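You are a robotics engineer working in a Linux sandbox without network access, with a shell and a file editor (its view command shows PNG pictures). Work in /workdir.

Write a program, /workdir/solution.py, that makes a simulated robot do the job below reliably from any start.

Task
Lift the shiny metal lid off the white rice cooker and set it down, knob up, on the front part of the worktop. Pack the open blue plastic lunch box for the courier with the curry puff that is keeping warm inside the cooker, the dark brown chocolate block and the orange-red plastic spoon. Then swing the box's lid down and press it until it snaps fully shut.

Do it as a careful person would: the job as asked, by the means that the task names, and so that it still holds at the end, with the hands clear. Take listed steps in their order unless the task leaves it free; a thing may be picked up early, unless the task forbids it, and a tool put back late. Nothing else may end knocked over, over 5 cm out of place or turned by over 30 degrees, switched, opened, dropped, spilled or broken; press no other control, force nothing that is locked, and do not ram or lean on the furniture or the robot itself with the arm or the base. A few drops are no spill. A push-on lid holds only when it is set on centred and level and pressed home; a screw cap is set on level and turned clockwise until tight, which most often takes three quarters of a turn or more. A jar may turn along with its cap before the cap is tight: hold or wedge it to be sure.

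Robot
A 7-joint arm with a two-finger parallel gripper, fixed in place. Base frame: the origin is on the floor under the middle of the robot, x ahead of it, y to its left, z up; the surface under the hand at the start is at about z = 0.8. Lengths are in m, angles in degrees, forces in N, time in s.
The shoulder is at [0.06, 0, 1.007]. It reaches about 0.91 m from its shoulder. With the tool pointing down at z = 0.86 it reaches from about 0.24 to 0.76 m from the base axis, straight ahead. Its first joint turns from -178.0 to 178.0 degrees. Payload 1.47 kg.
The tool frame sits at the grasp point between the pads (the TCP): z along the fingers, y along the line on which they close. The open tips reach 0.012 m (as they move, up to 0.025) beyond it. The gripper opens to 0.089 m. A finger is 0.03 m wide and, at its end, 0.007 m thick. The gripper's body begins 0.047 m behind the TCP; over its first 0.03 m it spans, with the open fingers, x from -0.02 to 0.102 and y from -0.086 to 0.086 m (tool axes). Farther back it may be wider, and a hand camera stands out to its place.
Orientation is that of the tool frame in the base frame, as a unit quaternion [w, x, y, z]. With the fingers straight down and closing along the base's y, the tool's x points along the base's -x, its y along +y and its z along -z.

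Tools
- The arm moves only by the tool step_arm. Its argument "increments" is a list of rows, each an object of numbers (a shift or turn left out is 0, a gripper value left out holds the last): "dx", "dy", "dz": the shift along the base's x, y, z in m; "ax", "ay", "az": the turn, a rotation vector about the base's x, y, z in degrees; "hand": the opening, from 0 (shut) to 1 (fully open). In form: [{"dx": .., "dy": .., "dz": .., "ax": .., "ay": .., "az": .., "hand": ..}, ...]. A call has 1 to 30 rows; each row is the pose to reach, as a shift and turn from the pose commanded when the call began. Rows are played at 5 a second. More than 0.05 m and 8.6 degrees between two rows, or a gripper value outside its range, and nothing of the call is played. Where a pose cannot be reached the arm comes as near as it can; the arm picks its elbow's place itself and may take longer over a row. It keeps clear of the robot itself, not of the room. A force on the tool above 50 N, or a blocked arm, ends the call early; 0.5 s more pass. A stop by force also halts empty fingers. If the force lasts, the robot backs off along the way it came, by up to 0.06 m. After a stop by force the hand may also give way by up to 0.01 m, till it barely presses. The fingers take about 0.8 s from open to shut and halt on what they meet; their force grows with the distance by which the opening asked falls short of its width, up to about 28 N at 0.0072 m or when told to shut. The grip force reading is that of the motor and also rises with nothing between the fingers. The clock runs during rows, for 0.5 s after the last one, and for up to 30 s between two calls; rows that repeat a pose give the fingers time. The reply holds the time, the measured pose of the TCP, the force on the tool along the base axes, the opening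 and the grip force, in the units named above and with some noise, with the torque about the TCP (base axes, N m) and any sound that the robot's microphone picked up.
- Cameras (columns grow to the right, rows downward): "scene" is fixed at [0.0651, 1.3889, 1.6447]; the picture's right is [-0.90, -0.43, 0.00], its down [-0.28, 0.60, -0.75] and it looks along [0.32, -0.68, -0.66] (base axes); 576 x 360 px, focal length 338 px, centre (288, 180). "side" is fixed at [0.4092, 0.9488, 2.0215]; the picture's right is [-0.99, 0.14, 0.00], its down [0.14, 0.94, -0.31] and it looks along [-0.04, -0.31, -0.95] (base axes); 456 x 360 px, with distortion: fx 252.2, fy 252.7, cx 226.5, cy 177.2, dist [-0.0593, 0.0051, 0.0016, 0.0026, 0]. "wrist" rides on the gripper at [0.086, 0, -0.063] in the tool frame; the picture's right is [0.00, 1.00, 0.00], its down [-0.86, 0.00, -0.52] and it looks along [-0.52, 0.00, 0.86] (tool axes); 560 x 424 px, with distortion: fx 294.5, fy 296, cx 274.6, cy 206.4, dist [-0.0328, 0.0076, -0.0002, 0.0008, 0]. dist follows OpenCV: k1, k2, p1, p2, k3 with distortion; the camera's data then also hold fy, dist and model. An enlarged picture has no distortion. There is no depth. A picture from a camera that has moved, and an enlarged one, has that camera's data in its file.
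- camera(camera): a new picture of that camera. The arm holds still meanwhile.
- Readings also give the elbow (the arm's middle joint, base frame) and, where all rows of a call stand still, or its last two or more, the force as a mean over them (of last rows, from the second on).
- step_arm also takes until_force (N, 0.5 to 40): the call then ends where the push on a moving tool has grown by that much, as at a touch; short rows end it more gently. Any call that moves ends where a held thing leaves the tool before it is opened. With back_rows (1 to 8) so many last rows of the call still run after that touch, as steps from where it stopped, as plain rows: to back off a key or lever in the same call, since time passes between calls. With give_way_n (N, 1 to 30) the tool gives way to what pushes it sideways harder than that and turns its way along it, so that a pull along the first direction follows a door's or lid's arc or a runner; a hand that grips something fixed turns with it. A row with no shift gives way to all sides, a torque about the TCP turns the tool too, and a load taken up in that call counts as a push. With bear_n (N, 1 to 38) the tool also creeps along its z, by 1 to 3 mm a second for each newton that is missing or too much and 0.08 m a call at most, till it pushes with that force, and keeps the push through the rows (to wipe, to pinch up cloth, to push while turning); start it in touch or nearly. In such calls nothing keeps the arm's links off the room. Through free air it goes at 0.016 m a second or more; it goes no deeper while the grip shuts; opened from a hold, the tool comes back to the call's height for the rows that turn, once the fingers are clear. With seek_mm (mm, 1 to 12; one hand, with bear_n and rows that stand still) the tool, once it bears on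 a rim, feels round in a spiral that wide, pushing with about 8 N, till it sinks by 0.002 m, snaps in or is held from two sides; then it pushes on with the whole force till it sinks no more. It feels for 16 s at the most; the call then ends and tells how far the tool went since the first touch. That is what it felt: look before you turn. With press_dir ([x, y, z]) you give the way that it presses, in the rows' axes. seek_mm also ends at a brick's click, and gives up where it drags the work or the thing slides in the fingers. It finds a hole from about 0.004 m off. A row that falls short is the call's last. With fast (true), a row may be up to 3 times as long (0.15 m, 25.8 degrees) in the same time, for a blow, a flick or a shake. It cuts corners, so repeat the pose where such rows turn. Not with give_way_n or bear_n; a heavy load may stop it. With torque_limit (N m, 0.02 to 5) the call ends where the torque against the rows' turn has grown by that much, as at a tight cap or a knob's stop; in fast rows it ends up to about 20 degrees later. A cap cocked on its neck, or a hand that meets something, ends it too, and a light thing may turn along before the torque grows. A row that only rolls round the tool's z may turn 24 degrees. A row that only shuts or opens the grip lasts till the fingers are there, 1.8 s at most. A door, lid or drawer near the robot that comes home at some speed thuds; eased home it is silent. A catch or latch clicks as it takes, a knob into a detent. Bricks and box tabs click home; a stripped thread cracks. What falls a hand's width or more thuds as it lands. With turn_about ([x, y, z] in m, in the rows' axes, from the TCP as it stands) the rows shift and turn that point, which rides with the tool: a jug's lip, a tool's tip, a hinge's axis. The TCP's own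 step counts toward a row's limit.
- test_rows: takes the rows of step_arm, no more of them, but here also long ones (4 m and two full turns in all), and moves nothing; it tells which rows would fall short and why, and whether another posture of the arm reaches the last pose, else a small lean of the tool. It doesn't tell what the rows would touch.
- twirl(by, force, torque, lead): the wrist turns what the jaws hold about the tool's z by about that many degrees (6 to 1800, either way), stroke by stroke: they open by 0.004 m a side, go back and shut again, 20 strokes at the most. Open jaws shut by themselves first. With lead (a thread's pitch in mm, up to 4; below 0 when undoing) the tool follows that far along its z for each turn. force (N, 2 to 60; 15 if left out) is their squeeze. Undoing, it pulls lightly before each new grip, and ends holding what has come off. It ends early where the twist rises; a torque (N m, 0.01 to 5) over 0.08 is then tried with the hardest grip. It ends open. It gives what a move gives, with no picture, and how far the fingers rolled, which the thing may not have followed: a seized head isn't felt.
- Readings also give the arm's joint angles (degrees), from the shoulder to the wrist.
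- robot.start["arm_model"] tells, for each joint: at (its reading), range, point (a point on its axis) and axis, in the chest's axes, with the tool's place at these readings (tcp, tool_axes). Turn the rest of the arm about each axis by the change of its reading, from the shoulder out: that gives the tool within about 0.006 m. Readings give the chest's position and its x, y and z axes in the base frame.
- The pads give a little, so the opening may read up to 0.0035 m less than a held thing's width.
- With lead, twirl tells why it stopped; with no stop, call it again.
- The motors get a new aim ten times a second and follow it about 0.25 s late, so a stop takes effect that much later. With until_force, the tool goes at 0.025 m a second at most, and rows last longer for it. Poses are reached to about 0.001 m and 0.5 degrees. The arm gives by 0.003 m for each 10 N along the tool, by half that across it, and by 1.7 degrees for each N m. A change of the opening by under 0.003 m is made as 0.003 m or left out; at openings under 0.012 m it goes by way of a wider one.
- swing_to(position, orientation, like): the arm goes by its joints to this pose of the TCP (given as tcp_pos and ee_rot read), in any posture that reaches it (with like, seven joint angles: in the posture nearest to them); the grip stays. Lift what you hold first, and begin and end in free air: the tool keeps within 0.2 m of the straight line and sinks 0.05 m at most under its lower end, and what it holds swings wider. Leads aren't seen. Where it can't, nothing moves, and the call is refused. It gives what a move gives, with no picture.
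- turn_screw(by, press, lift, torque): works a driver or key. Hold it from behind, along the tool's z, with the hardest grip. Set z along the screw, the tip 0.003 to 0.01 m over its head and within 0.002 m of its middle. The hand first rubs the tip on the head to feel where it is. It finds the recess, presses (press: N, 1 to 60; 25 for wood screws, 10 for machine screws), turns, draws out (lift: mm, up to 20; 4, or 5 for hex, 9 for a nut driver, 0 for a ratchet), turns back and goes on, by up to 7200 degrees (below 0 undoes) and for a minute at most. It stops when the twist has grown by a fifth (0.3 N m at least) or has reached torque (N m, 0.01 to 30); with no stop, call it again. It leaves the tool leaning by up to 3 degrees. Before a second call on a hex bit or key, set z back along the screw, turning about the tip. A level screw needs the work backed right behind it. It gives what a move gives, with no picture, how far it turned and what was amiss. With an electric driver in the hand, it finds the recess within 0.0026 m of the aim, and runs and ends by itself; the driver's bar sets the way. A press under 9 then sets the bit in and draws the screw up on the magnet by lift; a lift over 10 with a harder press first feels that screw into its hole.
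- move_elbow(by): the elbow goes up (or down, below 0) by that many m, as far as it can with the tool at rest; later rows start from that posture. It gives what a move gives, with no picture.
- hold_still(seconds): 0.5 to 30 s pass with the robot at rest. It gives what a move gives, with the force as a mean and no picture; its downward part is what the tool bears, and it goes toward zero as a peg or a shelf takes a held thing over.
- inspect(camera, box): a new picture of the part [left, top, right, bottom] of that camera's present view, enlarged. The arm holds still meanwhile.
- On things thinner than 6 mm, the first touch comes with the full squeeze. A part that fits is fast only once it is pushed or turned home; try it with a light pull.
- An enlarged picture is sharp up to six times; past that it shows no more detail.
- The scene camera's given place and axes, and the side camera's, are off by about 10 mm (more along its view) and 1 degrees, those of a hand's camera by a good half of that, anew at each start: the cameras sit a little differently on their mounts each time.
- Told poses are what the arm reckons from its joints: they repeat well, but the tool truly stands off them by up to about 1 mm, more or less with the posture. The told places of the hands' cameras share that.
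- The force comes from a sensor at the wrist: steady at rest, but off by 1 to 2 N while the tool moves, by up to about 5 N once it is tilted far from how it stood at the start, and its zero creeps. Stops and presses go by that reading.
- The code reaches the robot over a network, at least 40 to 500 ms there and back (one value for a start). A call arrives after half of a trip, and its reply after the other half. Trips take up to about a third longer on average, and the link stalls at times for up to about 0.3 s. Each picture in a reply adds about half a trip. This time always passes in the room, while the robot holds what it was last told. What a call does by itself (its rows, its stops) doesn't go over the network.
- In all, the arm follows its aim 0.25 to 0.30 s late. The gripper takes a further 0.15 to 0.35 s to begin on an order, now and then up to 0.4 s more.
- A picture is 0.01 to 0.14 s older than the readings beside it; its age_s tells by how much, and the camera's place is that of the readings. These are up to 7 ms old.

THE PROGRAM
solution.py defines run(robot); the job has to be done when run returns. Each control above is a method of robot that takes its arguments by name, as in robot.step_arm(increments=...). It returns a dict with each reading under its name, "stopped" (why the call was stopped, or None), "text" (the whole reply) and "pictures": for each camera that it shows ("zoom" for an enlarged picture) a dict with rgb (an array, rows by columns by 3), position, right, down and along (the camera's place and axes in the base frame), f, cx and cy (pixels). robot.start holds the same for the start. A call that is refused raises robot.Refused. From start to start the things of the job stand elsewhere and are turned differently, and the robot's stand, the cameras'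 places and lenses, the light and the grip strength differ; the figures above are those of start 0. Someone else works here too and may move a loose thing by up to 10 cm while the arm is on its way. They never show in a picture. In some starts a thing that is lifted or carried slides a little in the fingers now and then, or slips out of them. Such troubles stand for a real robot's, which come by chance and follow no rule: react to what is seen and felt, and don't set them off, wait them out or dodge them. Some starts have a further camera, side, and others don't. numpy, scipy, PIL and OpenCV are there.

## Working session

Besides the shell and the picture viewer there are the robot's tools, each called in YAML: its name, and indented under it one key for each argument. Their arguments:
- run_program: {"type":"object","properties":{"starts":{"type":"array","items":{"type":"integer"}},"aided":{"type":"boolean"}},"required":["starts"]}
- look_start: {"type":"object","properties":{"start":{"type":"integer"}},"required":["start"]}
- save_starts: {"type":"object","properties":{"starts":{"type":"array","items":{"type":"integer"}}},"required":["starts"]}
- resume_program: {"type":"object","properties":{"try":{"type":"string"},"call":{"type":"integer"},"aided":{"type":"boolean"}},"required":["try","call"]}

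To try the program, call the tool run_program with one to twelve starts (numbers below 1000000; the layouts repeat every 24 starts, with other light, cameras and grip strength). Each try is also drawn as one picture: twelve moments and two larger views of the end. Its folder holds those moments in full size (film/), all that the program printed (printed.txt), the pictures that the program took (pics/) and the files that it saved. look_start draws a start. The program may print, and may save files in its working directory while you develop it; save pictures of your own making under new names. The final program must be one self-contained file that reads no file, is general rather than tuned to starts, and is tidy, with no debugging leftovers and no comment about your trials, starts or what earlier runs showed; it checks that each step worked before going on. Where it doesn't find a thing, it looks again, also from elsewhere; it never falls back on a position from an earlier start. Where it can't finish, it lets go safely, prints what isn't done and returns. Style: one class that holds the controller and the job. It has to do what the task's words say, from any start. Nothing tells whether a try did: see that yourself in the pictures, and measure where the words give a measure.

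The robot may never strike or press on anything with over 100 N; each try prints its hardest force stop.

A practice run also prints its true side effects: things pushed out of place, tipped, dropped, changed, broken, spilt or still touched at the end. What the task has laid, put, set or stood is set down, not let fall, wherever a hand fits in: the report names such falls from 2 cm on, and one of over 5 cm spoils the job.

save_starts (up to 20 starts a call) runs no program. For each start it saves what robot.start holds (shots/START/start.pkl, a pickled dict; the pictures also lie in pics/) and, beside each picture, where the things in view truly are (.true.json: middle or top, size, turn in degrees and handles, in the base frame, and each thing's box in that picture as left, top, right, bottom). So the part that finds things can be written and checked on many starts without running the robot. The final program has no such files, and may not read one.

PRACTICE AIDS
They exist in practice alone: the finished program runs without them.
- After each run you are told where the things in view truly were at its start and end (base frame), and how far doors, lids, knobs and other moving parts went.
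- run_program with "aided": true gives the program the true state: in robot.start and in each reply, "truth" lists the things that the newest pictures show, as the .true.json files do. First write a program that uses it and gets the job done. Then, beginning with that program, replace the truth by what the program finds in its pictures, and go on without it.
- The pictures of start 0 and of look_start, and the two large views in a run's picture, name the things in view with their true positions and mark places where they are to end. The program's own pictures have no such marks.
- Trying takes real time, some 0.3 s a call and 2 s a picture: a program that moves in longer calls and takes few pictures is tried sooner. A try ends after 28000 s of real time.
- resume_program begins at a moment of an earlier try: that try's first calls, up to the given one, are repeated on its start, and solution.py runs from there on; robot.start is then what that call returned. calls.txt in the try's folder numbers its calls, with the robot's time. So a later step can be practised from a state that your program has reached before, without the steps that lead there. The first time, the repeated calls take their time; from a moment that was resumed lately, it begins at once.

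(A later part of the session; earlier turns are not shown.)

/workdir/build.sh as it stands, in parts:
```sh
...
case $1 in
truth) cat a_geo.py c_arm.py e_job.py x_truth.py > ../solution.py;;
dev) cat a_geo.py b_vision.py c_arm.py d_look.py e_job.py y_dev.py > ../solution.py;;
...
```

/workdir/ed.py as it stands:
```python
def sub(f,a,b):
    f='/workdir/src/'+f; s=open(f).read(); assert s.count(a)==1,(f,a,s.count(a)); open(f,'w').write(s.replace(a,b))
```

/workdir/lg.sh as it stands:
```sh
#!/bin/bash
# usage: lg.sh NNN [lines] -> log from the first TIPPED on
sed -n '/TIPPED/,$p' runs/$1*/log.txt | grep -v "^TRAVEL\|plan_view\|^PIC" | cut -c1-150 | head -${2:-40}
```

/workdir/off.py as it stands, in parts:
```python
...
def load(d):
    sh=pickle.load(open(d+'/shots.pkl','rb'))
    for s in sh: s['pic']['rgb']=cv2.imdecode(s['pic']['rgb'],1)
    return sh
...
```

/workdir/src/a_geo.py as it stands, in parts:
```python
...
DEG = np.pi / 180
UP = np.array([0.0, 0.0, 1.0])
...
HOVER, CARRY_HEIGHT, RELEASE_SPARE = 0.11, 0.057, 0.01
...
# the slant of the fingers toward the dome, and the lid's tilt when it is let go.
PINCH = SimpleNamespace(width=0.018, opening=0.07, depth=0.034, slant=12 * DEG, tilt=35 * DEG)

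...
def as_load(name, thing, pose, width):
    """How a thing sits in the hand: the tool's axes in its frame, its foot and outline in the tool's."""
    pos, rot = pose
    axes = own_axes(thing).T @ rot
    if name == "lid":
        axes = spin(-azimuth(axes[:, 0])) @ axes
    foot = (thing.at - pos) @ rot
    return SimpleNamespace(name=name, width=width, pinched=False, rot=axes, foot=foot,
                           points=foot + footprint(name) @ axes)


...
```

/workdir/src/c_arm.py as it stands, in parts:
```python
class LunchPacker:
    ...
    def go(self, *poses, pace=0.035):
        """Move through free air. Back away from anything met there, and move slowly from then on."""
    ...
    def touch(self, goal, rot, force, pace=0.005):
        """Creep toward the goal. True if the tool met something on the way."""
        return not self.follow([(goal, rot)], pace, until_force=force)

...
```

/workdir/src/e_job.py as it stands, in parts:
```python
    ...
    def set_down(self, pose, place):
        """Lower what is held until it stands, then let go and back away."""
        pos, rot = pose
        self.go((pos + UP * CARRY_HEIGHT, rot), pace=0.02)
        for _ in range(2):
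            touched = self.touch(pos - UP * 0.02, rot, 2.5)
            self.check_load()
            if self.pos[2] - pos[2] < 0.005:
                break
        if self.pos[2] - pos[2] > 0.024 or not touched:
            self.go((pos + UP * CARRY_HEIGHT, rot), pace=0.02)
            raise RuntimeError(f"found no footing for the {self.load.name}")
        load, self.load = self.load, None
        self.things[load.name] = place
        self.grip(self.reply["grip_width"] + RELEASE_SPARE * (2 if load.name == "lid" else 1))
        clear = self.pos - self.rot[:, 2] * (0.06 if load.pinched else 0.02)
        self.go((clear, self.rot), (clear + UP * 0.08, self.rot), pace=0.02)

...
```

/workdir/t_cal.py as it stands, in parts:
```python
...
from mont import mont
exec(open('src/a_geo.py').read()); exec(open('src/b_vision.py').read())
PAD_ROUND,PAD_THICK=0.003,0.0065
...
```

resume_program:
  try: "048_start170"
  call: 33

```text
start 170: the program ran to its end; ended at 193 s after 41 calls; force stops 0; side effects: none; picture: runs/065_start170/film.png
truly, at the start (base frame, m): rice cooker lid middle [0.69, 0.295, 0.982], turned -135.0 degrees; worktop top [0.4, 0.63, 0.8], turned 180.0 degrees; lunch box top [0.328, 0.328, 0.804], turned -96.0 degrees; chocolate block middle [0.496, 0.509, 0.81], turned 113.0 degrees; soup spoon middle [0.314, 0.553, 0.803], turned 43.0 degrees; lunch box lid middle [0.439, 0.315, 0.91], turned to 105.0 degrees (shut 0.0, open 105.0); lunch box middle [0.328, 0.328, 0.821], turned -96.0 degrees
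truly, at the end (base frame, m): rice cooker lid middle [0.363, 0.82, 0.828], turned 112.0 degrees; worktop top [0.4, 0.63, 0.8], turned 180.0 degrees; curry puff middle [0.69, 0.286, 0.853], turned 180.0 degrees; chocolate block middle [0.496, 0.509, 0.81], turned 113.0 degrees; soup spoon middle [0.314, 0.553, 0.803], turned 43.0 degrees; lunch box lid middle [0.446, 0.325, 0.91], turned to 105.0 degrees (shut 0.0, open 105.0); mango middle [0.587, 0.729, 0.842], turned -92.0 degrees; mango middle [0.621, 0.676, 0.888], turned -160.0 degrees; blue basin middle [0.625, 0.705, 0.849], turned 180.0 degrees; mango middle [0.629, 0.634, 0.837], turned 165.0 degrees; mango middle [0.661, 0.738, 0.842], turned -83.0 degrees; lunch box middle [0.334, 0.327, 0.822], turned -91.0 degrees; cook lever middle [0.598, 0.387, 0.871], turned to -0.0 degrees (shut 0.0, open 16.0)
truly, parts that move: lunch box lid turns from 0 (shut) to 105 (open) degrees: 105 at the start, 105 to 105 on the way, 105 at the end; mixer whisk turns from 0 (shut) to 360 (open) degrees: -0 at the start, -0 to -0 on the way, -0 at the end; cook lever turns from 0 (shut) to 16 (open) degrees: -0 at the start, -0 to -0 on the way, -0 at the end; mixer head turns from 0 (shut) to 52 (open) degrees: 52 at the start, 52 to 52 on the way, 52 at the end; dispenser tap turns from 0 (shut) to 60 (open) degrees: 0 at the start, 0 to 0 on the way, 0 at the end
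048_start170
lid done
```

resume_program:
  try: "048_start177"
  call: 33

```text
start 177: the program ran to its end; ended at 232 s after 59 calls; force stops 0; side effects: none; picture: runs/066_start177/film.png
truly, at the start (base frame, m): rice cooker lid middle [0.69, 0.245, 0.982], turned -135.0 degrees; worktop top [0.4, 0.58, 0.8], turned 180.0 degrees; lunch box top [0.306, 0.241, 0.804], turned 87.0 degrees; chocolate block middle [0.538, 0.481, 0.81], turned 0.0 degrees; soup spoon middle [0.397, 0.575, 0.803], turned -43.0 degrees; lunch box lid middle [0.194, 0.246, 0.91], turned to 105.0 degrees (shut 0.0, open 105.0); lunch box middle [0.306, 0.241, 0.821], turned 87.0 degrees
truly, at the end (base frame, m): rice cooker lid middle [0.36, 0.821, 0.828], turned 142.0 degrees; worktop top [0.4, 0.58, 0.8], turned 180.0 degrees; lunch box top [0.325, 0.247, 0.804], turned 77.0 degrees; chocolate block middle [0.538, 0.481, 0.81], turned 0.0 degrees; soup spoon middle [0.397, 0.575, 0.803], turned -43.0 degrees; lunch box lid middle [0.216, 0.272, 0.91], turned to 105.0 degrees (shut 0.0, open 105.0); mango middle [0.587, 0.679, 0.842], turned -92.0 degrees; mango middle [0.62, 0.627, 0.888], turned -160.0 degrees; blue basin middle [0.625, 0.655, 0.849], turned 180.0 degrees; mango middle [0.629, 0.584, 0.837], turned 165.0 degrees; mango middle [0.661, 0.688, 0.842], turned -83.0 degrees
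truly, parts that move: lunch box lid turns from 0 (shut) to 105 (open) degrees: 105 at the start, 105 to 105 on the way, 105 at the end; mixer whisk turns from 0 (shut) to 360 (open) degrees: -0 at the start, -0 to -0 on the way, -0 at the end; cook lever turns from 0 (shut) to 16 (open) degrees: -0 at the start, -0 to -0 on the way, -0 at the end; mixer head turns from 0 (shut) to 52 (open) degrees: 52 at the start, 52 to 52 on the way, 52 at the end; water temperature dial turns from 0 (shut) to 240 (open) degrees: 0 at the start, 0 to 0 on the way, 0 at the end; cutlery unit top drawer slides from 0 (shut) to 380 (open) mm: 0 at the start, 0 to 0 on the way, 0 at the end
048_start177
move_lid: stopped in row 2: the arm was blocked; the commanded pose is now the measured one
lid done
```

resume_program:
  try: "050_start167"
  call: 29

```text
start 167: the program ran to its end; ended at 207 s after 62 calls; force stops 0; side effects: none; picture: runs/067_start167/film.png
truly, at the start (base frame, m): rice cooker lid middle [0.74, 0.295, 0.982], turned -135.0 degrees; worktop top [0.45, 0.63, 0.8], turned 180.0 degrees; lunch box top [0.419, 0.146, 0.804], turned -172.0 degrees; chocolate block middle [0.448, 0.548, 0.81], turned -72.0 degrees; soup spoon middle [0.404, 0.671, 0.803], turned 41.0 degrees; lunch box lid middle [0.434, 0.035, 0.91], turned to 105.0 degrees (shut 0.0, open 105.0)
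truly, at the end (base frame, m): rice cooker lid middle [0.464, 0.406, 0.828], turned -139.0 degrees; worktop top [0.45, 0.63, 0.8], turned 180.0 degrees; lunch box top [0.419, 0.146, 0.804], turned -172.0 degrees; chocolate block middle [0.448, 0.548, 0.81], turned -72.0 degrees; soup spoon middle [0.404, 0.671, 0.803], turned 41.0 degrees; lunch box lid middle [0.434, 0.035, 0.91], turned to 105.0 degrees (shut 0.0, open 105.0); cook lever middle [0.648, 0.387, 0.871], turned to -0.0 degrees (shut 0.0, open 16.0); lunch box middle [0.419, 0.146, 0.822], turned -172.0 degrees; mixer whisk middle [0.597, 0.05, 1.078], turned to -0.0 degrees (shut 0.0, open 360.0); rice cooker pot middle [0.74, 0.295, 0.899], turned -135.0 degrees; rice cooker middle [0.737, 0.298, 0.875], turned -135.0 degrees; canister lid middle [0.785, 0.49, 1.045], turned 180.0 degrees; green canister middle [0.785, 0.49, 0.92], turned 180.0 degrees; rice cooker cord middle [0.736, 0.178, 0.812]; mango middle [0.679, 0.634, 0.837], turned 165.0 degrees; mango middle [0.671, 0.676, 0.888], turned -160.0 degrees
truly, parts that move: lunch box lid turns from 0 (shut) to 105 (open) degrees: 105 at the start, 105 to 105 on the way, 105 at the end; mixer whisk turns from 0 (shut) to 360 (open) degrees: -0 at the start, -0 to -0 on the way, -0 at the end; water temperature dial turns from 0 (shut) to 240 (open) degrees: 0 at the start, 0 to 0 on the way, 0 at the end; dispenser tap turns from 0 (shut) to 60 (open) degrees: 0 at the start, 0 to 0 on the way, 0 at the end; mixer head turns from 0 (shut) to 52 (open) degrees: 52 at the start, 52 to 52 on the way, 52 at the end; cook lever turns from 0 (shut) to 16 (open) degrees: -0 at the start, -0 to -0 on the way, -0 at the end; cutlery unit top drawer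 slides from 0 (shut) to 380 (open) mm: 0 at the start, 0 to 0 on the way, 0 at the end
050_start167
move_lid: found no footing for the lid
move_lid: the lid does not lie where it was put
lid done
```

resume_program:
  try: "050_start168"
  call: 33

```text
start 168: the program ran to its end; ended at 408 s after 140 calls; force stops 0; side effects: lunch box tipped; lunch box was pushed out of place; rice lid was dropped, not set down; rice cooker lid was let fall 11 cm into its place; picture: runs/068_start168/film.png
truly, at the start (base frame, m): rice cooker lid middle [0.69, 0.295, 0.982], turned -135.0 degrees; worktop top [0.4, 0.63, 0.8], turned 180.0 degrees; lunch box top [0.315, 0.314, 0.804], turned -126.0 degrees; chocolate block middle [0.273, 0.489, 0.81], turned -83.0 degrees; soup spoon middle [0.311, 0.701, 0.803], turned -48.0 degrees; lunch box lid middle [0.405, 0.248, 0.91], turned to 105.0 degrees (shut 0.0, open 105.0); lunch box middle [0.315, 0.314, 0.821], turned -126.0 degrees
truly, at the end (base frame, m): rice cooker lid middle [0.36, 0.549, 0.828], turned -85.0 degrees; worktop top [0.4, 0.63, 0.8], turned 180.0 degrees; curry puff middle [0.69, 0.286, 0.853], turned 180.0 degrees; lunch box top [0.344, 0.285, 0.85], turned -132.0 degrees; chocolate block middle [0.273, 0.489, 0.81], turned -83.0 degrees; soup spoon middle [0.311, 0.701, 0.803], turned -48.0 degrees; lunch box lid middle [0.458, 0.183, 0.836], turned to 105.0 degrees (shut 0.0, open 105.0); lunch box middle [0.353, 0.276, 0.862], turned -132.0 degrees; mixer whisk middle [0.547, 0.05, 1.078], turned to -0.0 degrees (shut 0.0, open 360.0); dispenser tap middle [0.402, -0.19, 1.231], turned to 0.0 degrees (shut 0.0, open 60.0)
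truly, parts that move: lunch box lid turns from 0 (shut) to 105 (open) degrees: 105 at the start, 105 to 105 on the way, 105 at the end; mixer whisk turns from 0 (shut) to 360 (open) degrees: -0 at the start, -0 to -0 on the way, -0 at the end; water temperature dial turns from 0 (shut) to 240 (open) degrees: 0 at the start, 0 to 0 on the way, 0 at the end; dispenser tap turns from 0 (shut) to 60 (open) degrees: 0 at the start, 0 to 0 on the way, 0 at the end; mixer head turns from 0 (shut) to 52 (open) degrees: 52 at the start, 52 to 52 on the way, 52 at the end; cook lever turns from 0 (shut) to 16 (open) degrees: -0 at the start, -0 to -0 on the way, -0 at the end
050_start168
move_lid: found no footing for the lid
move_lid: stopped in row 16: the held thing left the tool; the commanded pose is now the measured one
move_lid: cannot find the lid
move_lid: cannot find the lid
move_lid: cannot find the lid
move_lid: cannot find the lid
move_lid: cannot find the lid
move_lid: cannot find the lid
END cannot find the lid
```

resume_program:
  try: "050_start169"
  call: 30

```text
start 169: the program ran to its end; ended at 215 s after 58 calls; force stops 0; side effects: rice cooker lid was let fall 3 cm into its place; picture: runs/069_start169/film.png
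truly, at the start (base frame, m): rice cooker lid middle [0.668, 0.378, 0.982], turned -90.0 degrees; worktop top [0.226, 0.41, 0.8], turned -135.0 degrees; lunch box top [0.491, 0.027, 0.804], turned -172.0 degrees; chocolate block middle [0.264, 0.286, 0.81], turned -31.0 degrees; soup spoon middle [0.182, 0.409, 0.803], turned 118.0 degrees; lunch box lid middle [0.506, -0.084, 0.91], turned to 105.0 degrees (shut 0.0, open 105.0); lunch box middle [0.491, 0.027, 0.821], turned -172.0 degrees
truly, at the end (base frame, m): rice cooker lid middle [0.031, 0.588, 0.828], turned -172.0 degrees; worktop top [0.226, 0.41, 0.8], turned -135.0 degrees; lunch box top [0.49, 0.023, 0.804], turned -171.0 degrees; chocolate block middle [0.264, 0.286, 0.81], turned -31.0 degrees; soup spoon middle [0.182, 0.409, 0.803], turned 118.0 degrees; lunch box lid middle [0.508, -0.087, 0.91], turned to 105.0 degrees (shut 0.0, open 105.0); mango middle [0.289, 0.612, 0.842], turned -47.0 degrees; mango middle [0.349, 0.599, 0.888], turned -115.0 degrees; blue basin middle [0.332, 0.622, 0.849], turned -135.0 degrees; mango middle [0.334, 0.671, 0.842], turned -37.0 degrees; mango middle [0.385, 0.575, 0.837], turned -150.0 degrees
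truly, parts that move: lunch box lid turns from 0 (shut) to 105 (open) degrees: 105 at the start, 105 to 105 on the way, 105 at the end; mixer whisk turns from 0 (shut) to 360 (open) degrees: -0 at the start, -0 to -0 on the way, -0 at the end; cook lever turns from 0 (shut) to 16 (open) degrees: -0 at the start, -0 to -0 on the way, -0 at the end; mixer head turns from 0 (shut) to 52 (open) degrees: 52 at the start, 52 to 52 on the way, 52 at the end
050_start169
move_lid: the arm fell short of its aim
lid done
```

resume_program:
  try: "053_start181"
  call: 30

```text
start 181: the program ran to its end; ended at 200 s after 45 calls; force stops 0; side effects: none; picture: runs/070_start181/film.png
truly, at the start (base frame, m): rice cooker lid middle [0.69, 0.295, 0.982], turned -135.0 degrees; worktop top [0.4, 0.63, 0.8], turned 180.0 degrees; lunch box top [0.284, 0.119, 0.804], turned -83.0 degrees; chocolate block middle [0.244, 0.491, 0.81], turned 94.0 degrees; soup spoon middle [0.265, 0.382, 0.803], turned 131.0 degrees; lunch box lid middle [0.395, 0.132, 0.91], turned to 105.0 degrees (shut 0.0, open 105.0); mixer whisk middle [0.547, 0.05, 1.078], turned to -0.0 degrees (shut 0.0, open 360.0); dispenser tap middle [0.402, -0.19, 1.231], turned to 0.0 degrees (shut 0.0, open 60.0); lunch box middle [0.284, 0.119, 0.821], turned -83.0 degrees
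truly, at the end (base frame, m): rice cooker lid middle [0.33, 0.678, 0.828], turned 29.0 degrees; worktop top [0.4, 0.63, 0.8], turned 180.0 degrees; lunch box top [0.28, 0.115, 0.804], turned -81.0 degrees; chocolate block middle [0.244, 0.491, 0.81], turned 94.0 degrees; soup spoon middle [0.265, 0.382, 0.803], turned 131.0 degrees; lunch box lid middle [0.39, 0.132, 0.91], turned to 105.0 degrees (shut 0.0, open 105.0); mango middle [0.62, 0.677, 0.888], turned -160.0 degrees; mango middle [0.587, 0.729, 0.842], turned -92.0 degrees; mango middle [0.629, 0.634, 0.837], turned 165.0 degrees; blue basin middle [0.625, 0.705, 0.849], turned 180.0 degrees; cook lever middle [0.598, 0.387, 0.871], turned to -0.0 degrees (shut 0.0, open 16.0); mango middle [0.661, 0.738, 0.842], turned -83.0 degrees; canister lid middle [0.735, 0.49, 1.045], turned 180.0 degrees
truly, parts that move: lunch box lid turns from 0 (shut) to 105 (open) degrees: 105 at the start, 105 to 105 on the way, 105 at the end; mixer whisk turns from 0 (shut) to 360 (open) degrees: -0 at the start, -0 to -0 on the way, -0 at the end; dispenser tap turns from 0 (shut) to 60 (open) degrees: 0 at the start, 0 to 0 on the way, 0 at the end; mixer head turns from 0 (shut) to 52 (open) degrees: 52 at the start, 52 to 52 on the way, 52 at the end; cook lever turns from 0 (shut) to 16 (open) degrees: -0 at the start, -0 to -0 on the way, -0 at the end
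053_start181
lid done
```

```bash
cd /workdir; for n in 066 067 068 069; do echo "== $n"; ./lg.sh $n 44 | cut -c1-140; done
```

```text
== 066
TIPPED (array([0.442, 0.209, 0.858]), 24, 151, np.float64(0.78)) 13.3s
  t144 [0.3123, 0.3416, 1.1324] F [0.0, 0.4, -0.1] w 0.0887 0.1 [53, -24, 0, 120, 0, 65, -1] 
  t147 [0.2608, 0.1946, 1.0432] F [0.1, 0.4, 0.2] w 0.0887 0.0 [47, -58, -2, 153, -2, 65, 1] 
SEEN box [0.302  0.2403 0.8   ] 86 105 score 0.97 shown 0.95  d 2 0.1s
PLAN plan_pinch cost 5.4 [0.385 0.147 0.894] r 0.36 yaw,lean [-71.  35. -41.] 1.9s
  t153 [0.3146, 0.1341, 0.9345] F [0.2, 0.6, -0.5] w 0.0887 0.0 [31, -59, -25, 174, 9, 41, 11] 
  t156 [0.3478, 0.067, 0.9589] F [0.0, 0.8, -0.7] w 0.0887 0.1 [20, -59, -42, 171, 23, 45, 22] 
  t158 [0.3484, 0.0669, 0.9595] F [0.1, 0.7, -0.5] w 0.0887 0.1 [-24, -43, 0, 166, 59, 70, -5] 
  t160 [0.3483, 0.067, 0.9593] F [0.2, 1.0, -0.5] w 0.0701 0.0 [-24, -43, 0, 166, 59, 70, -5] 
  t166 [0.3846, 0.1473, 0.8942] F [0.1, 0.9, -0.4] w 0.0701 0.0 [-11, -26, 15, 166, 87, 51, -17] 
  t168 [0.3847, 0.147, 0.8943] F [0.1, 0.6, 0.2] w 0.0192 28.0 [-11, -26, 15, 166, 87, 51, -17] 
  t172 [0.3638, 0.103, 0.9994] F [0.0, 0.9, -2.2] w 0.0189 28.0 [-17, -47, 4, 163, 62, 68, 4] 
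PLAN plan_lid_spot cost 17.2 [0.34  0.756 0.909] r 0.81 yaw,lean [ 82. -15. -66.] 0.4s
  t177 [0.3693, 0.223, 0.9821] F [0.0, 0.8, -2.0] w 0.0189 27.8 [1, -45, 25, 164, 83, 42, -52] 
  t181 [0.3207, 0.361, 1.0661] F [0.3, 1.0, -2.0] w 0.0189 28.4 [11, -46, 44, 152, 87, 23, -101] 
  t183 [0.3209, 0.3618, 1.0654] F [0.2, 0.8, -1.8] w 0.0189 28.3 [55, -34, 1, 161, 12, -3, -47] 
  t187 [0.251, 0.5166, 0.9824] F [0.1, 1.0, -1.9] w 0.0189 27.8 [-33, -22, 108, 148, 14, -39, -78] 
  t188 [0.251, 0.5165, 0.982] F [-0.1, 0.8, -2.3] w 0.0189 28.0 [-32, -22, 108, 148, 14, -38, -78] 
  t190 [0.2525, 0.5222, 0.9815] F [0.0, 1.0, -2.4] w 0.0189 27.8 [-38, -21, 114, 147, 17, -39, -82] stopped in row 2: the arm was blocked
  t191 [0.2516, 0.516, 0.981] F [0.1, 1.2, -2.3] w 0.0189 27.7 [-35, -19, 112, 148, 18, -39, -83] 
RECOVER RuntimeError: stopped in row 2: the arm was blocked; the commanded pose is now the measured one
  t193 [0.2516, 0.5161, 0.9812] F [0.2, 1.1, -2.3] w 0.0189 27.6 [-35, -19, 112, 148, 18, -39, -83] 
PLAN plan_lid_spot cost 17.2 [0.34  0.756 0.909] r 0.81 yaw,lean [ 82. -15. -66.] 0.4s
  t199 [0.3401, 0.7556, 0.9665] F [-0.2, 0.7, -2.2] w 0.0189 27.9 [-81, -53, 140, 86, 4, -15, -64] 
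  t200 [0.3393, 0.7562, 0.9659] F [0.0, 1.0, -2.3] w 0.0189 27.5 [-81, -53, 140, 86, 4, -15, -64] 
  t202 [0.3404, 0.7557, 0.9664] F [-0.2, 1.1, -2.4] w 0.0189 28.1 [-81, -53, 140, 86, 4, -15, -64] 
  t203 [0.3405, 0.7557, 0.9663] F [0.0, 1.0, -2.1] w 0.0189 27.7 [-81, -53, 140, 86, 4, -15, -64] 
  t207 [0.3391, 0.756, 0.9007] F [0.0, 1.1, -2.4] w 0.0183 27.4 [-81, -61, 138, 85, 6, -20, -60] stopped in row 16: touch
  t209 [0.3393, 0.756, 0.9019] F [0.1, 0.9, -1.4] w 0.0387 0.2 [-80, -62, 138, 85, 6, -20, -61] 
  t213 [0.3084, 0.7092, 1.0046] F [0.1, 1.1, -1.0] w 0.0384 0.1 [-68, -43, 131, 103, 2, -18, -63] 
  t216 [0.3084, 0.7093, 1.0044] F [0.1, 0.9, -0.6] w 0.0887 0.1 [-68, -43, 131, 103, 2, -18, -63] 
  t222 [0.3169, 0.7106, 1.1476] F [0.1, 0.9, -0.4] w 0.0887 0.0 [-75, -30, 136, 78, 19, 28, -54] 
  t224 [0.3197, 0.7108, 1.0869] F [0.1, 1.0, -0.1] w 0.0887 0.1 [-78, -32, 139, 81, 23, 27, -49] 
  t228 [0.3187, 0.711, 1.0867] F [0.1, 1.0, -0.2] w 0.0887 0.0 [70, 26, 1, 82, -17, 26, -24] 
  t232 [0.328, 0.7116, 1.0307] F [0.3, 0.6, -0.3] w 0.0887 0.1 [67, 39, 2, 61, 0, 51, 0] 
SEEN lid [0.36  0.821 0.8  ] 0 0 score 0.85 shown 1.00 MOVED d 16 0.5s
== 067
TIPPED (array([0.449, 0.299, 0.858]), 138, 150, np.float64(0.95)) 9.8s
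  t108 [0.3893, 0.2629, 1.1098] F [-0.3, -0.2, 0.0] w 0.0884 0.2 [35, -26, 2, 124, 1, 62, -2] 
  t110 [0.3618, 0.1267, 1.0428] F [0.0, -0.3, 0.1] w 0.0884 0.0 [26, -46, -2, 148, -3, 58, 3] 
SEEN box [0.4202 0.1459 0.8   ] 187 105 score 0.95 shown 0.68  d 2 0.3s
PLAN plan_pinch cost 14.6 [0.485 0.225 0.897] r 0.48 yaw,lean [-178.   32.  -22.] 2.0s
  t117 [0.4231, 0.143, 1.029] F [-0.3, -0.3, 0.0] w 0.0884 0.0 [11, -29, 0, 140, 25, 56, 68] 
  t121 [0.4764, 0.1554, 0.9818] F [-0.1, -0.2, 0.1] w 0.0884 0.0 [2, -10, 1, 133, 46, 59, 128] 
  t123 [0.4764, 0.1554, 0.9818] F [-0.1, -0.4, 0.1] w 0.0704 0.1 [2, -10, 1, 133, 46, 59, 128] 
  t128 [0.4844, 0.2251, 0.8965] F [-0.2, -0.4, 0.0] w 0.0704 0.0 [8, 1, 7, 134, 58, 43, 122] 
  t130 [0.4839, 0.2257, 0.9002] F [-1.6, -0.2, 5.2] w 0.0257 24.1 [7, 2, 7, 133, 59, 46, 121] 
  t134 [0.4792, 0.1873, 1.0146] F [-0.2, -0.2, -1.7] w 0.018 23.5 [4, -10, 3, 129, 47, 61, 134] 
PLAN plan_lid_spot cost 8.4 [0.367 0.353 0.909] r 0.47 yaw,lean [-80.  19. -65.] 0.4s
  t138 [0.4294, 0.2801, 1.0456] F [-0.1, -0.3, -1.4] w 0.018 23.6 [19, -25, 8, 143, 66, 38, 68] 
  t141 [0.3672, 0.3532, 0.9663] F [0.0, -0.1, -1.7] w 0.018 23.6 [24, -19, 20, 152, 133, 32, -44] 
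  t142 [0.3674, 0.3535, 0.9664] F [0.0, -0.2, -1.4] w 0.018 24.1 [24, -19, 20, 152, 134, 32, -44] 
  t146 [0.3664, 0.3531, 0.8894] F [-0.4, -0.7, 0.5] w 0.0177 23.8 [20, -5, 21, 154, 145, 42, -64] 
  t148 [0.3669, 0.3538, 0.9659] F [-0.3, -0.4, -1.8] w 0.0172 24.3 [24, -19, 20, 152, 132, 32, -43] 
RECOVER RuntimeError: found no footing for the lid
  t149 [0.367, 0.3538, 0.9656] F [-0.2, -0.2, -1.5] w 0.0172 24.3 [24, -19, 20, 152, 132, 32, -43] 
PLAN plan_lid_spot cost 12.8 [0.402 0.308 0.909] r 0.46 yaw,lean [-80.  19. -65.] 0.4s
  t152 [0.4025, 0.3077, 0.9662] F [-0.1, -0.3, -1.3] w 0.0172 23.8 [20, -20, 17, 154, 133, 32, -44] 
  t153 [0.4015, 0.3075, 0.9658] F [0.0, -0.2, -1.3] w 0.0172 23.7 [20, -20, 17, 154, 133, 31, -44] 
  t157 [0.4019, 0.3075, 0.891] F [-0.2, -0.3, -1.1] w 0.0172 24.0 [16, -7, 18, 155, 145, 41, -63] stopped in row 17: touch
  t159 [0.4019, 0.3076, 0.8908] F [-0.1, -0.3, -0.5] w 0.0376 0.4 [16, -7, 18, 155, 145, 41, -63] 
  t161 [0.3726, 0.2602, 0.9938] F [-0.2, -0.1, 0.0] w 0.0372 0.1 [22, -37, 12, 164, 119, 30, -29] 
  t163 [0.3726, 0.2602, 0.9935] F [-0.3, -0.2, 0.2] w 0.0884 0.0 [22, -37, 12, 164, 119, 31, -29] 
  t168 [0.3846, 0.2842, 1.0664] F [0.1, -0.2, 0.1] w 0.0884 0.1 [16, -36, 19, 146, 42, 36, 0] 
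  t170 [0.3949, 0.3035, 1.0427] F [-0.4, -0.2, 0.0] w 0.0884 0.1 [11, -22, 26, 130, 14, 50, -11] 
  t172 [0.3936, 0.303, 1.0424] F [-0.2, -0.1, 0.0] w 0.0884 0.0 [40, -19, 1, 130, 0, 49, 0] 
SEEN lid [0.48  0.342 0.8  ] 0 0 score 1.03 shown 1.00 MOVED d 40 0.6s
RECOVER RuntimeError: the lid does not lie where it was put
  t174 [0.3937, 0.303, 1.0428] F [-0.4, -0.1, -0.1] w 0.0884 0.0 [40, -19, 1, 130, 0, 49, 0] 
PLAN plan_lid_spot cost 12.1 [0.463 0.403 0.856] r 0.57 yaw,lean [  0.   0. -20.] 0.4s
PLAN plan_lid_spot cost 14.2 [0.465 0.399 0.857] r 0.57 yaw,lean [ 45.  24. -24.] 0.4s
PLAN plan_lid_spot cost 11.8 [0.465 0.405 0.854] r 0.57 yaw,lean [ 0. -0. -6.] 0.4s
PLAN plan_knob_grasp cost 12.9 [0.478 0.34  0.856] r 0.54 yaw,lean [  0.   0. -20.] 1.2s
  t178 [0.449, 0.317, 0.9597] F [-0.3, -0.2, 0.3] w 0.0884 0.0 [38, -5, 0, 131, 0, 34, 0] 
  t179 [0.4489, 0.317, 0.9597] F [-0.4, -0.2, 0.2] w 0.0704 0.2 [38, -5, 0, 131, 0, 34, 0] 
SEEN lid [0.481 0.342 0.8  ] 0 0 score 1.06 shown 1.00  d 1 0.5s
  t183 [0.4634, 0.3275, 0.9085] F [0.0, -0.2, -0.1] w 0.0704 0.1 [37, 2, 1, 132, 0, 25, 0] 
SEEN lid [0.48  0.342 0.8  ] 0 0 score 1.05 shown 1.00  d 1 0.5s
  t187 [0.4781, 0.3407, 0.8567] F [-0.3, -0.1, -0.1] w 0.0704 0.1 [37, 11, 1, 130, 0, 18, 0] 
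  t189 [0.4784, 0.3406, 0.8568] F [-0.6, -0.5, 0.1] w 0.0355 23.6 [37, 11, 1, 129, 0, 18, 0] 
  t191 [0.4779, 0.3401, 0.8864] F [-0.3, -0.1, -1.5] w 0.0355 23.7 [37, 8, 1, 128, 0, 23, 0] 
== 068
TIPPED (array([0.449, 0.528, 0.858]), 48, 150, np.float64(0.96)) 10.7s
  t111 [0.274, 0.2679, 1.0435] F [-0.1, -0.1, -0.2] w 0.0887 0.0 [47, -43, 3, 146, 2, 57, -1] 
SEEN box [0.3141 0.3134 0.8   ] 234 105 score 0.98 shown 0.77  d 2 0.1s
PLAN plan_pinch cost 1.5 [0.385 0.475 0.897] r 0.58 yaw,lean [ 75. -22. -48.] 2.2s
  t116 [0.2992, 0.3583, 0.9821] F [0.1, -0.2, -0.2] w 0.0887 0.0 [43, -27, 15, 153, -23, 20, -17] 
  t119 [0.3117, 0.4295, 0.9643] F [0.0, 0.0, -0.2] w 0.0887 0.1 [5, -18, 53, 142, -79, 10, 7] 
  t121 [0.3105, 0.4293, 0.9644] F [0.0, 0.1, -0.2] w 0.0887 0.0 [64, -10, 0, 142, -88, 25, 9] 
  t123 [0.3105, 0.4293, 0.9644] F [-0.1, 0.1, -0.1] w 0.07 0.0 [64, -10, 0, 142, -88, 25, 9] 
  t128 [0.3829, 0.4729, 0.9008] F [-0.1, 0.0, -0.1] w 0.07 0.0 [59, 10, -2, 126, -107, 21, 25] 
  t129 [0.3846, 0.4743, 0.8971] F [0.0, 0.0, -0.1] w 0.07 0.1 [59, 11, -2, 126, -108, 21, 27] 
  t131 [0.3846, 0.4744, 0.897] F [-0.1, -0.2, -0.1] w 0.0197 24.9 [59, 11, -2, 126, -108, 21, 27] 
  t134 [0.3442, 0.4497, 1.0036] F [0.0, 0.0, -1.8] w 0.0197 24.6 [60, -8, 0, 135, -79, 23, -2] 
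PLAN plan_lid_spot cost 19.8 [0.402 0.488 0.909] r 0.60 yaw,lean [220. -49. -46.] 0.5s
  t139 [0.3745, 0.4715, 1.0123] F [0.3, -0.1, -1.6] w 0.0187 24.7 [62, 0, 5, 126, -83, 41, -79] 
  t143 [0.402, 0.4875, 0.9654] F [0.3, -0.1, -1.5] w 0.0187 24.6 [67, 13, 3, 119, -90, 55, -140] 
  t144 [0.4011, 0.4886, 0.9666] F [0.3, -0.2, -1.5] w 0.0187 24.7 [67, 13, 3, 119, -91, 55, -139] 
  t148 [0.402, 0.4875, 0.8903] F [-0.3, 0.0, 0.8] w 0.0187 25.4 [67, 22, 3, 119, -97, 56, -129] 
  t149 [0.4024, 0.4881, 0.9643] F [0.2, -0.2, -1.5] w 0.0187 25.1 [66, 13, 4, 119, -90, 55, -140] 
RECOVER RuntimeError: found no footing for the lid
  t151 [0.4026, 0.488, 0.9648] F [0.3, -0.3, -1.6] w 0.0187 24.7 [65, 13, 4, 119, -90, 55, -140] 
PLAN plan_lid_spot cost 31.5 [0.401 0.5   0.909] r 0.61 yaw,lean [-86.   8. -67.] 0.4s
  t156 [0.3454, 0.4103, 1.0124] F [-0.1, -0.2, 0.3] w 0.0 13.4 [65, -12, 4, 140, -87, 45, -93] stopped in row 16: the held thing left the to
RECOVER RuntimeError: stopped in row 16: the held thing left the tool; the commanded pose is now the measured one
  t158 [0.3455, 0.4107, 1.0121] F [0.1, -0.2, 0.1] w 0.0 12.8 [65, -11, 4, 139, -87, 45, -94] 
  t160 [0.3455, 0.4106, 1.0121] F [0.0, -0.3, 0.1] w 0.0887 0.0 [65, -11, 4, 139, -87, 45, -94] 
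  t164 [0.3347, 0.3935, 1.0117] F [-0.1, -0.2, -0.1] w 0.0887 0.0 [63, -17, 0, 141, -60, 34, -59] 
  t167 [0.3219, 0.3748, 1.029] F [-0.1, -0.1, -0.1] w 0.0887 0.1 [66, -22, -6, 138, -23, 39, -28] 
  t170 [0.3131, 0.3615, 1.0435] F [0.0, 0.1, 0.2] w 0.0887 0.2 [61, -21, -6, 132, -2, 50, 2] 
UNSEEN lid
  t173 [0.3086, 0.3618, 1.1335] F [-0.1, 0.0, -0.1] w 0.0887 0.1 [61, -22, -4, 117, -2, 65, 1] 
UNSEEN lid
  t177 [0.4301, 0.1599, 1.1321] F [0.0, -0.1, -0.1] w 0.0887 0.0 [46, -31, -16, 124, -12, 66, 10] 
  t178 [0.4298, 0.1593, 1.132] F [-0.2, -0.4, 0.0] w 0.0887 0.1 [22, -30, 0, 124, 0, 65, 0] 
UNSEEN lid
  t183 [0.4681, 0.3586, 1.1331] F [-0.1, 0.1, -0.1] w 0.0887 0.0 [30, -2, 10, 98, 0, 64, 0] 
  t184 [0.4688, 0.3576, 1.1334] F [-0.2, -0.1, 0.0] w 0.0887 0.1 [30, -2, 10, 98, 0, 64, 0] 
UNSEEN lid
  t188 [0.3412, 0.5306, 1.1334] F [-0.1, -0.2, 0.2] w 0.0887 0.0 [43, 11, 22, 82, -5, 68, 3] 
  t190 [0.3417, 0.5295, 1.1337] F [-0.4, -0.1, 0.1] w 0.0887 0.1 [58, 10, 3, 83, -1, 68, 0] 
UNSEEN lid
  t193 [0.3343, 0.3404, 1.1336] F [-0.1, 0.0, -0.4] w 0.0887 0.0 [54, -22, -3, 117, -1, 65, 1] 
  t196 [0.2808, 0.1951, 1.1332] F [-0.2, 0.0, -0.1] w 0.0887 0.0 [49, -50, -4, 135, -4, 76, 4] 
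UNSEEN lid
TIPPED False 10.9s
== 069
TIPPED (array([0.383, 0.201, 0.858]), 173, 151, np.float64(0.93)) 15.0s
  t127 [-0.0078, 0.272, 1.1332] F [0.2, -0.2, 0.8] w 0.0889 0.1 [101, -53, 1, 136, 1, 77, -1] 
  t131 [0.2892, 0.1602, 1.1094] F [0.6, -0.1, -0.5] w 0.0889 0.1 [63, -58, -15, 140, -18, 78, 19] 
  t134 [0.4287, 0.0216, 1.0435] F [0.7, 0.0, -0.7] w 0.0889 0.0 [51, -47, -35, 140, -34, 64, 28] 
  t136 [0.4294, 0.021, 1.0421] F [0.6, -0.2, -0.7] w 0.0889 0.0 [2, -36, 0, 143, 0, 54, 0] 
SEEN box [0.4892 0.0223 0.8   ] 190 105 score 0.98 shown 0.85  d 4 0.1s
PLAN plan_pinch cost 3.1 [0.461 0.167 0.894] r 0.43 yaw,lean [-135.   50.   27.] 2.1s
  t143 [0.485, 0.0625, 0.9977] F [0.0, -0.5, 0.7] w 0.0889 0.0 [0, 0, -2, 111, 21, 82, 48] 
  t146 [0.532, 0.1085, 0.9542] F [-0.8, -0.1, 2.5] w 0.0889 0.1 [0, 41, -4, 70, 34, 116, 108] 
  t148 [0.532, 0.1085, 0.9542] F [-0.7, 0.0, 2.3] w 0.0698 0.0 [0, 41, -4, 70, 34, 116, 108] 
  t154 [0.4637, 0.1659, 0.8968] F [-0.5, -0.4, 2.4] w 0.0698 0.0 [5, 30, -3, 97, 35, 99, 104] 
  t155 [0.4612, 0.1665, 0.894] F [-0.8, 0.0, 2.8] w 0.0698 0.2 [6, 29, -3, 98, 35, 98, 104] 
  t157 [0.4612, 0.1665, 0.8939] F [-0.6, 0.1, 2.6] w 0.0205 28.3 [6, 29, -3, 98, 35, 98, 104] 
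  t160 [0.5, 0.1346, 0.9965] F [-0.7, -0.2, 0.7] w 0.0205 27.6 [1, 30, -4, 79, 35, 115, 111] 
PLAN plan_lid_spot cost 9.4 [-0.022  0.552  0.909] r 0.56 yaw,lean [224. -44. -51.] 0.4s
  t166 [0.4254, 0.2079, 1.0474] F [-1.3, -0.2, 0.1] w 0.0205 27.8 [8, 7, 5, 97, 25, 101, 58] 
  t170 [0.3535, 0.3008, 1.0462] F [-0.6, -0.2, -0.7] w 0.0205 27.4 [19, -9, 16, 113, 17, 80, -8] 
  t174 [0.2589, 0.3701, 1.0287] F [0.1, -0.2, -1.7] w 0.0205 28.1 [37, -24, 22, 133, 8, 55, -71] 
  t177 [0.1483, 0.4103, 1.0465] F [1.5, -0.6, -2.3] w 0.0205 27.9 [57, -35, 26, 145, -13, 38, -120] 
  t181 [0.0402, 0.4199, 1.0111] F [2.1, -0.2, -2.2] w 0.0205 27.5 [73, -34, 31, 154, -62, 30, -136] 
  t182 [0.0407, 0.4199, 1.0116] F [1.9, -0.4, -2.3] w 0.0205 27.6 [107, -28, 2, 152, -75, 46, -129] 
  t183 [0.0366, 0.4191, 1.0115] F [1.7, -0.2, -2.4] w 0.0205 28.4 [107, -28, 3, 153, -77, 46, -130] 
RECOVER RuntimeError: the arm fell short of its aim
  t185 [0.0368, 0.4192, 1.0116] F [1.8, -0.6, -2.5] w 0.0202 27.3 [107, -28, 3, 153, -77, 46, -130] 
PLAN plan_lid_spot cost 9.4 [-0.022  0.552  0.909] r 0.56 yaw,lean [224. -44. -51.] 0.4s
  t188 [-0.022, 0.5523, 0.9664] F [1.9, -0.3, -1.8] w 0.0202 27.9 [104, 5, 8, 130, -97, 50, -134] 
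  t189 [-0.0212, 0.5507, 0.966] F [2.0, -0.3, -2.1] w 0.0202 28.5 [104, 4, 8, 130, -98, 50, -134] 
  t193 [-0.0226, 0.5522, 0.8948] F [2.0, -0.7, -2.0] w 0.0202 28.2 [107, 14, 6, 130, -105, 53, -122] stopped in row 17: touch
  t195 [-0.0232, 0.552, 0.8956] F [1.9, -1.1, -1.0] w 0.0403 0.5 [107, 14, 6, 130, -106, 53, -121] 
  t199 [-0.0528, 0.5046, 0.998] F [2.3, -0.2, -0.3] w 0.04 0.0 [20, 17, 105, 135, -98, 71, -139] 
  t201 [-0.0528, 0.5047, 0.998] F [2.3, -0.4, -0.4] w 0.0889 0.1 [20, 17, 105, 135, -98, 71, -139] 
  t205 [-0.028, 0.5141, 1.0285] F [1.4, -0.9, -0.4] w 0.0889 0.0 [12, 34, 112, 129, -86, 70, -80] 
  t208 [-0.0275, 0.5142, 1.029] F [1.7, -0.8, -0.5] w 0.0889 0.0 [105, -9, 3, 131, -61, 39, -90] 
  t212 [-0.0032, 0.523, 1.0284] F [0.9, -0.7, -0.4] w 0.0889 0.0 [99, -8, 1, 126, -26, 37, -43] 
  t215 [0.0202, 0.528, 1.043] F [0.1, -0.4, 0.1] w 0.0889 0.0 [93, -4, 0, 115, 0, 49, -1] 
SEEN lid [0.03  0.588 0.8  ] 0 0 score 1.12 shown 1.00 MOVED d 15 0.5s
```

View /workdir/runs/068_start168/film.png

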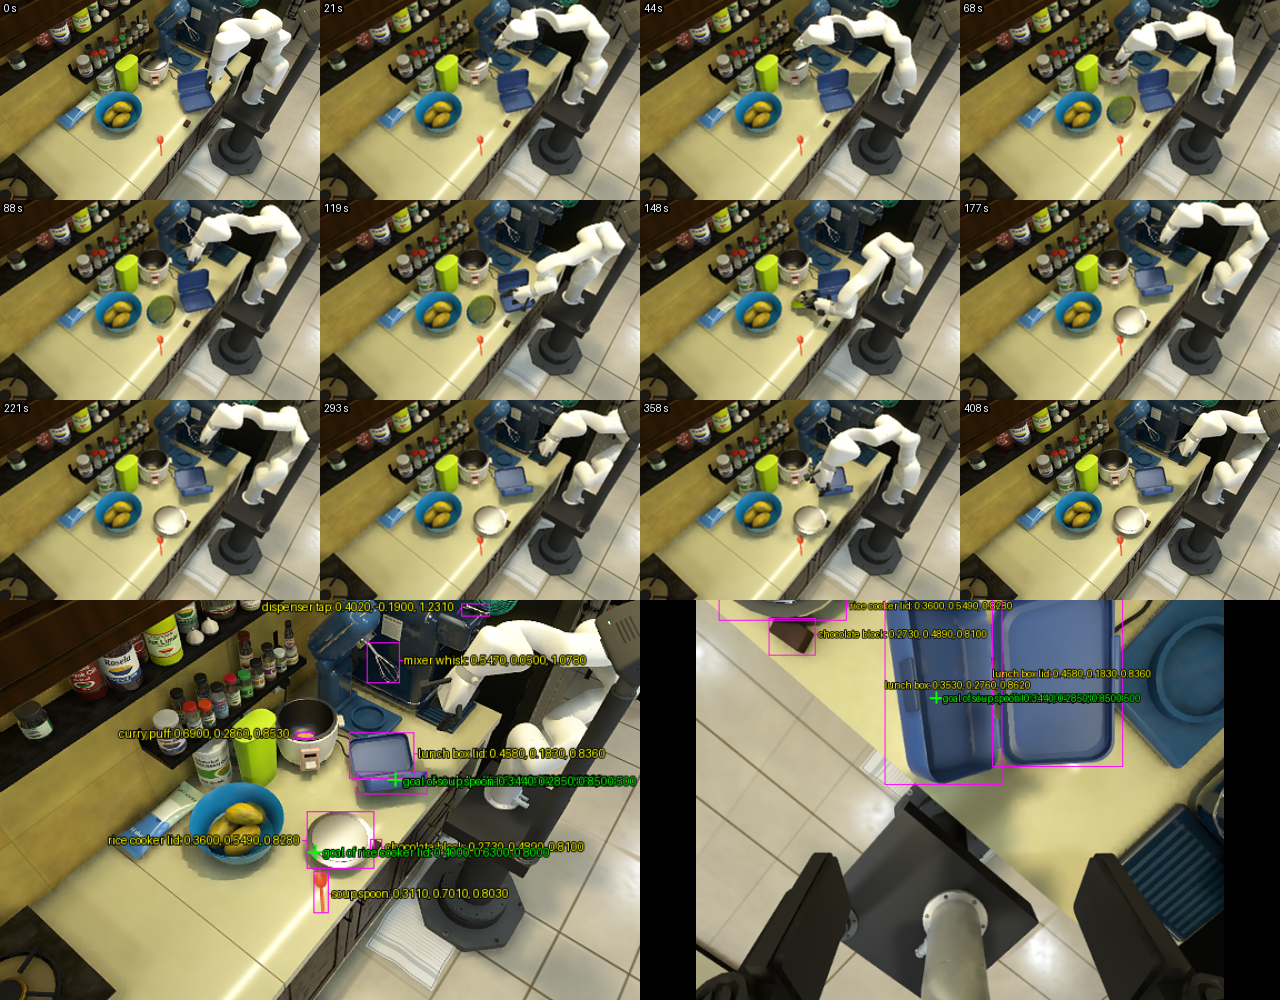

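```bash
cd /workdir && python3 - <<'E'
from ed import sub
sub('a_geo.py','slant=12 * DEG, tilt=35 * DEG','slant=7 * DEG, tilt=42 * DEG')
sub('e_job.py','''        pos, rot = pose
        self.go((pos + UP * CARRY_HEIGHT, rot), pace=0.02)
        for _ in range(2):
            touched = self.touch(pos - UP * 0.02, rot, 2.5)''','''        (pos, rot), leeway = pose, 0.045 if self.load.pinched else 0.02
        self.go((pos + UP * CARRY_HEIGHT, rot), pace=0.02)
        for _ in range(2):
            touched = self.touch(pos - UP * leeway, rot, 2.5)''')
sub('e_job.py','if self.pos[2] - pos[2] > 0.024 or not touched:','if self.pos[2] - pos[2] > leeway + 0.004 or not touched:')
E
python3 mkmulti.py >/dev/null
```

```text
(no output)
```

resume_program:
  try: "050_start168"
  call: 33

```text
start 168: the program ran to its end; ended at 157 s after 39 calls; force stops 0; side effects: none; picture: runs/071_start168/film.png
truly, at the start (base frame, m): rice cooker lid middle [0.69, 0.295, 0.982], turned -135.0 degrees; worktop top [0.4, 0.63, 0.8], turned 180.0 degrees; lunch box top [0.315, 0.314, 0.804], turned -126.0 degrees; chocolate block middle [0.273, 0.489, 0.81], turned -83.0 degrees; soup spoon middle [0.311, 0.701, 0.803], turned -48.0 degrees; lunch box lid middle [0.405, 0.248, 0.91], turned to 105.0 degrees (shut 0.0, open 105.0); lunch box middle [0.315, 0.314, 0.821], turned -126.0 degrees
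truly, at the end (base frame, m): rice cooker lid middle [0.457, 0.537, 0.828], turned -152.0 degrees; worktop top [0.4, 0.63, 0.8], turned 180.0 degrees; curry puff middle [0.69, 0.286, 0.853], turned 180.0 degrees; lunch box top [0.314, 0.313, 0.804], turned -126.0 degrees; chocolate block middle [0.273, 0.489, 0.81], turned -83.0 degrees; soup spoon middle [0.311, 0.701, 0.803], turned -48.0 degrees; lunch box lid middle [0.404, 0.247, 0.91], turned to 105.0 degrees (shut 0.0, open 105.0); cook lever middle [0.598, 0.387, 0.871], turned to -0.0 degrees (shut 0.0, open 16.0); lunch box middle [0.314, 0.313, 0.822], turned -126.0 degrees; canister lid middle [0.735, 0.49, 1.045], turned 180.0 degrees; mango middle [0.621, 0.676, 0.888], turned -160.0 degrees; mango middle [0.629, 0.634, 0.837], turned 165.0 degrees; green canister middle [0.735, 0.49, 0.92], turned 180.0 degrees; rice cooker pot middle [0.69, 0.295, 0.899], turned -135.0 degrees; rice cooker middle [0.687, 0.298, 0.875], turned -135.0 degrees; mango middle [0.587, 0.729, 0.842], turned -92.0 degrees
truly, parts that move: lunch box lid turns from 0 (shut) to 105 (open) degrees: 105 at the start, 105 to 105 on the way, 105 at the end; cook lever turns from 0 (shut) to 16 (open) degrees: -0 at the start, -0 to -0 on the way, -0 at the end; mixer whisk turns from 0 (shut) to 360 (open) degrees: -0 at the start, -0 to -0 on the way, -0 at the end; mixer head turns from 0 (shut) to 52 (open) degrees: 52 at the start, 52 to 52 on the way, 52 at the end; dispenser tap turns from 0 (shut) to 60 (open) degrees: 0 at the start, 0 to 0 on the way, 0 at the end
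050_start168
lid done
```

resume_program:
  try: "048_start177"
  call: 33

```text
start 177: the program ran to its end; ended at 216 s after 53 calls; force stops 0; side effects: none; picture: runs/072_start177/film.png
truly, at the start (base frame, m): rice cooker lid middle [0.69, 0.245, 0.982], turned -135.0 degrees; worktop top [0.4, 0.58, 0.8], turned 180.0 degrees; lunch box top [0.306, 0.241, 0.804], turned 87.0 degrees; chocolate block middle [0.538, 0.481, 0.81], turned 0.0 degrees; soup spoon middle [0.397, 0.575, 0.803], turned -43.0 degrees; lunch box lid middle [0.194, 0.246, 0.91], turned to 105.0 degrees (shut 0.0, open 105.0); lunch box middle [0.306, 0.241, 0.821], turned 87.0 degrees
truly, at the end (base frame, m): rice cooker lid middle [0.343, 0.828, 0.828], turned 134.0 degrees; worktop top [0.4, 0.58, 0.8], turned 180.0 degrees; curry puff middle [0.69, 0.236, 0.853], turned 180.0 degrees; lunch box top [0.303, 0.241, 0.804], turned 86.0 degrees; chocolate block middle [0.538, 0.481, 0.81], turned 0.0 degrees; soup spoon middle [0.397, 0.575, 0.803], turned -43.0 degrees; lunch box lid middle [0.191, 0.248, 0.91], turned to 105.0 degrees (shut 0.0, open 105.0); mango middle [0.587, 0.679, 0.842], turned -92.0 degrees; mango middle [0.62, 0.627, 0.888], turned -160.0 degrees; blue basin middle [0.625, 0.655, 0.849], turned 180.0 degrees; mango middle [0.629, 0.584, 0.837], turned 165.0 degrees; mango middle [0.661, 0.688, 0.842], turned -83.0 degrees
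truly, parts that move: lunch box lid turns from 0 (shut) to 105 (open) degrees: 105 at the start, 105 to 105 on the way, 105 at the end; mixer whisk turns from 0 (shut) to 360 (open) degrees: -0 at the start, -0 to -0 on the way, -0 at the end; cook lever turns from 0 (shut) to 16 (open) degrees: -0 at the start, -0 to -0 on the way, -0 at the end; mixer head turns from 0 (shut) to 52 (open) degrees: 52 at the start, 52 to 52 on the way, 52 at the end; water temperature dial turns from 0 (shut) to 240 (open) degrees: 0 at the start, 0 to 0 on the way, 0 at the end; cutlery unit top drawer slides from 0 (shut) to 380 (open) mm: 0 at the start, 0 to 0 on the way, 0 at the end
048_start177
lid done
```

resume_program:
  try: "050_start169"
  call: 30

```text
start 169: the program ran to its end; ended at 228 s after 68 calls; force stops 0; side effects: none; picture: runs/073_start169/film.png
truly, at the start (base frame, m): rice cooker lid middle [0.668, 0.378, 0.982], turned -90.0 degrees; worktop top [0.226, 0.41, 0.8], turned -135.0 degrees; lunch box top [0.491, 0.027, 0.804], turned -172.0 degrees; chocolate block middle [0.264, 0.286, 0.81], turned -31.0 degrees; soup spoon middle [0.182, 0.409, 0.803], turned 118.0 degrees; lunch box lid middle [0.506, -0.084, 0.91], turned to 105.0 degrees (shut 0.0, open 105.0); lunch box middle [0.491, 0.027, 0.821], turned -172.0 degrees
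truly, at the end (base frame, m): rice cooker lid middle [0.01, 0.655, 0.828], turned -99.0 degrees; worktop top [0.226, 0.41, 0.8], turned -135.0 degrees; curry puff middle [0.675, 0.372, 0.853], turned -135.0 degrees; lunch box top [0.49, 0.023, 0.804], turned -171.0 degrees; chocolate block middle [0.264, 0.286, 0.81], turned -31.0 degrees; soup spoon middle [0.182, 0.409, 0.803], turned 118.0 degrees; lunch box lid middle [0.508, -0.087, 0.91], turned to 105.0 degrees (shut 0.0, open 105.0); mango middle [0.289, 0.612, 0.842], turned -47.0 degrees; mango middle [0.349, 0.599, 0.888], turned -115.0 degrees; blue basin middle [0.332, 0.622, 0.849], turned -135.0 degrees; mango middle [0.334, 0.671, 0.842], turned -37.0 degrees; mango middle [0.385, 0.575, 0.837], turned -150.0 degrees
truly, parts that move: lunch box lid turns from 0 (shut) to 105 (open) degrees: 105 at the start, 105 to 105 on the way, 105 at the end; cook lever turns from 0 (shut) to 16 (open) degrees: -0 at the start, -0 to -0 on the way, -0 at the end; mixer whisk turns from 0 (shut) to 360 (open) degrees: -0 at the start, -0 to -0 on the way, -0 at the end; water temperature dial turns from 0 (shut) to 240 (open) degrees: 0 at the start, 0 to 0 on the way, 0 at the end; dispenser tap turns from 0 (shut) to 60 (open) degrees: 0 at the start, 0 to 0 on the way, 0 at the end; mixer head turns from 0 (shut) to 52 (open) degrees: 52 at the start, 52 to 52 on the way, 52 at the end
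050_start169
move_lid: the lid does not lie where it was put
lid done
```

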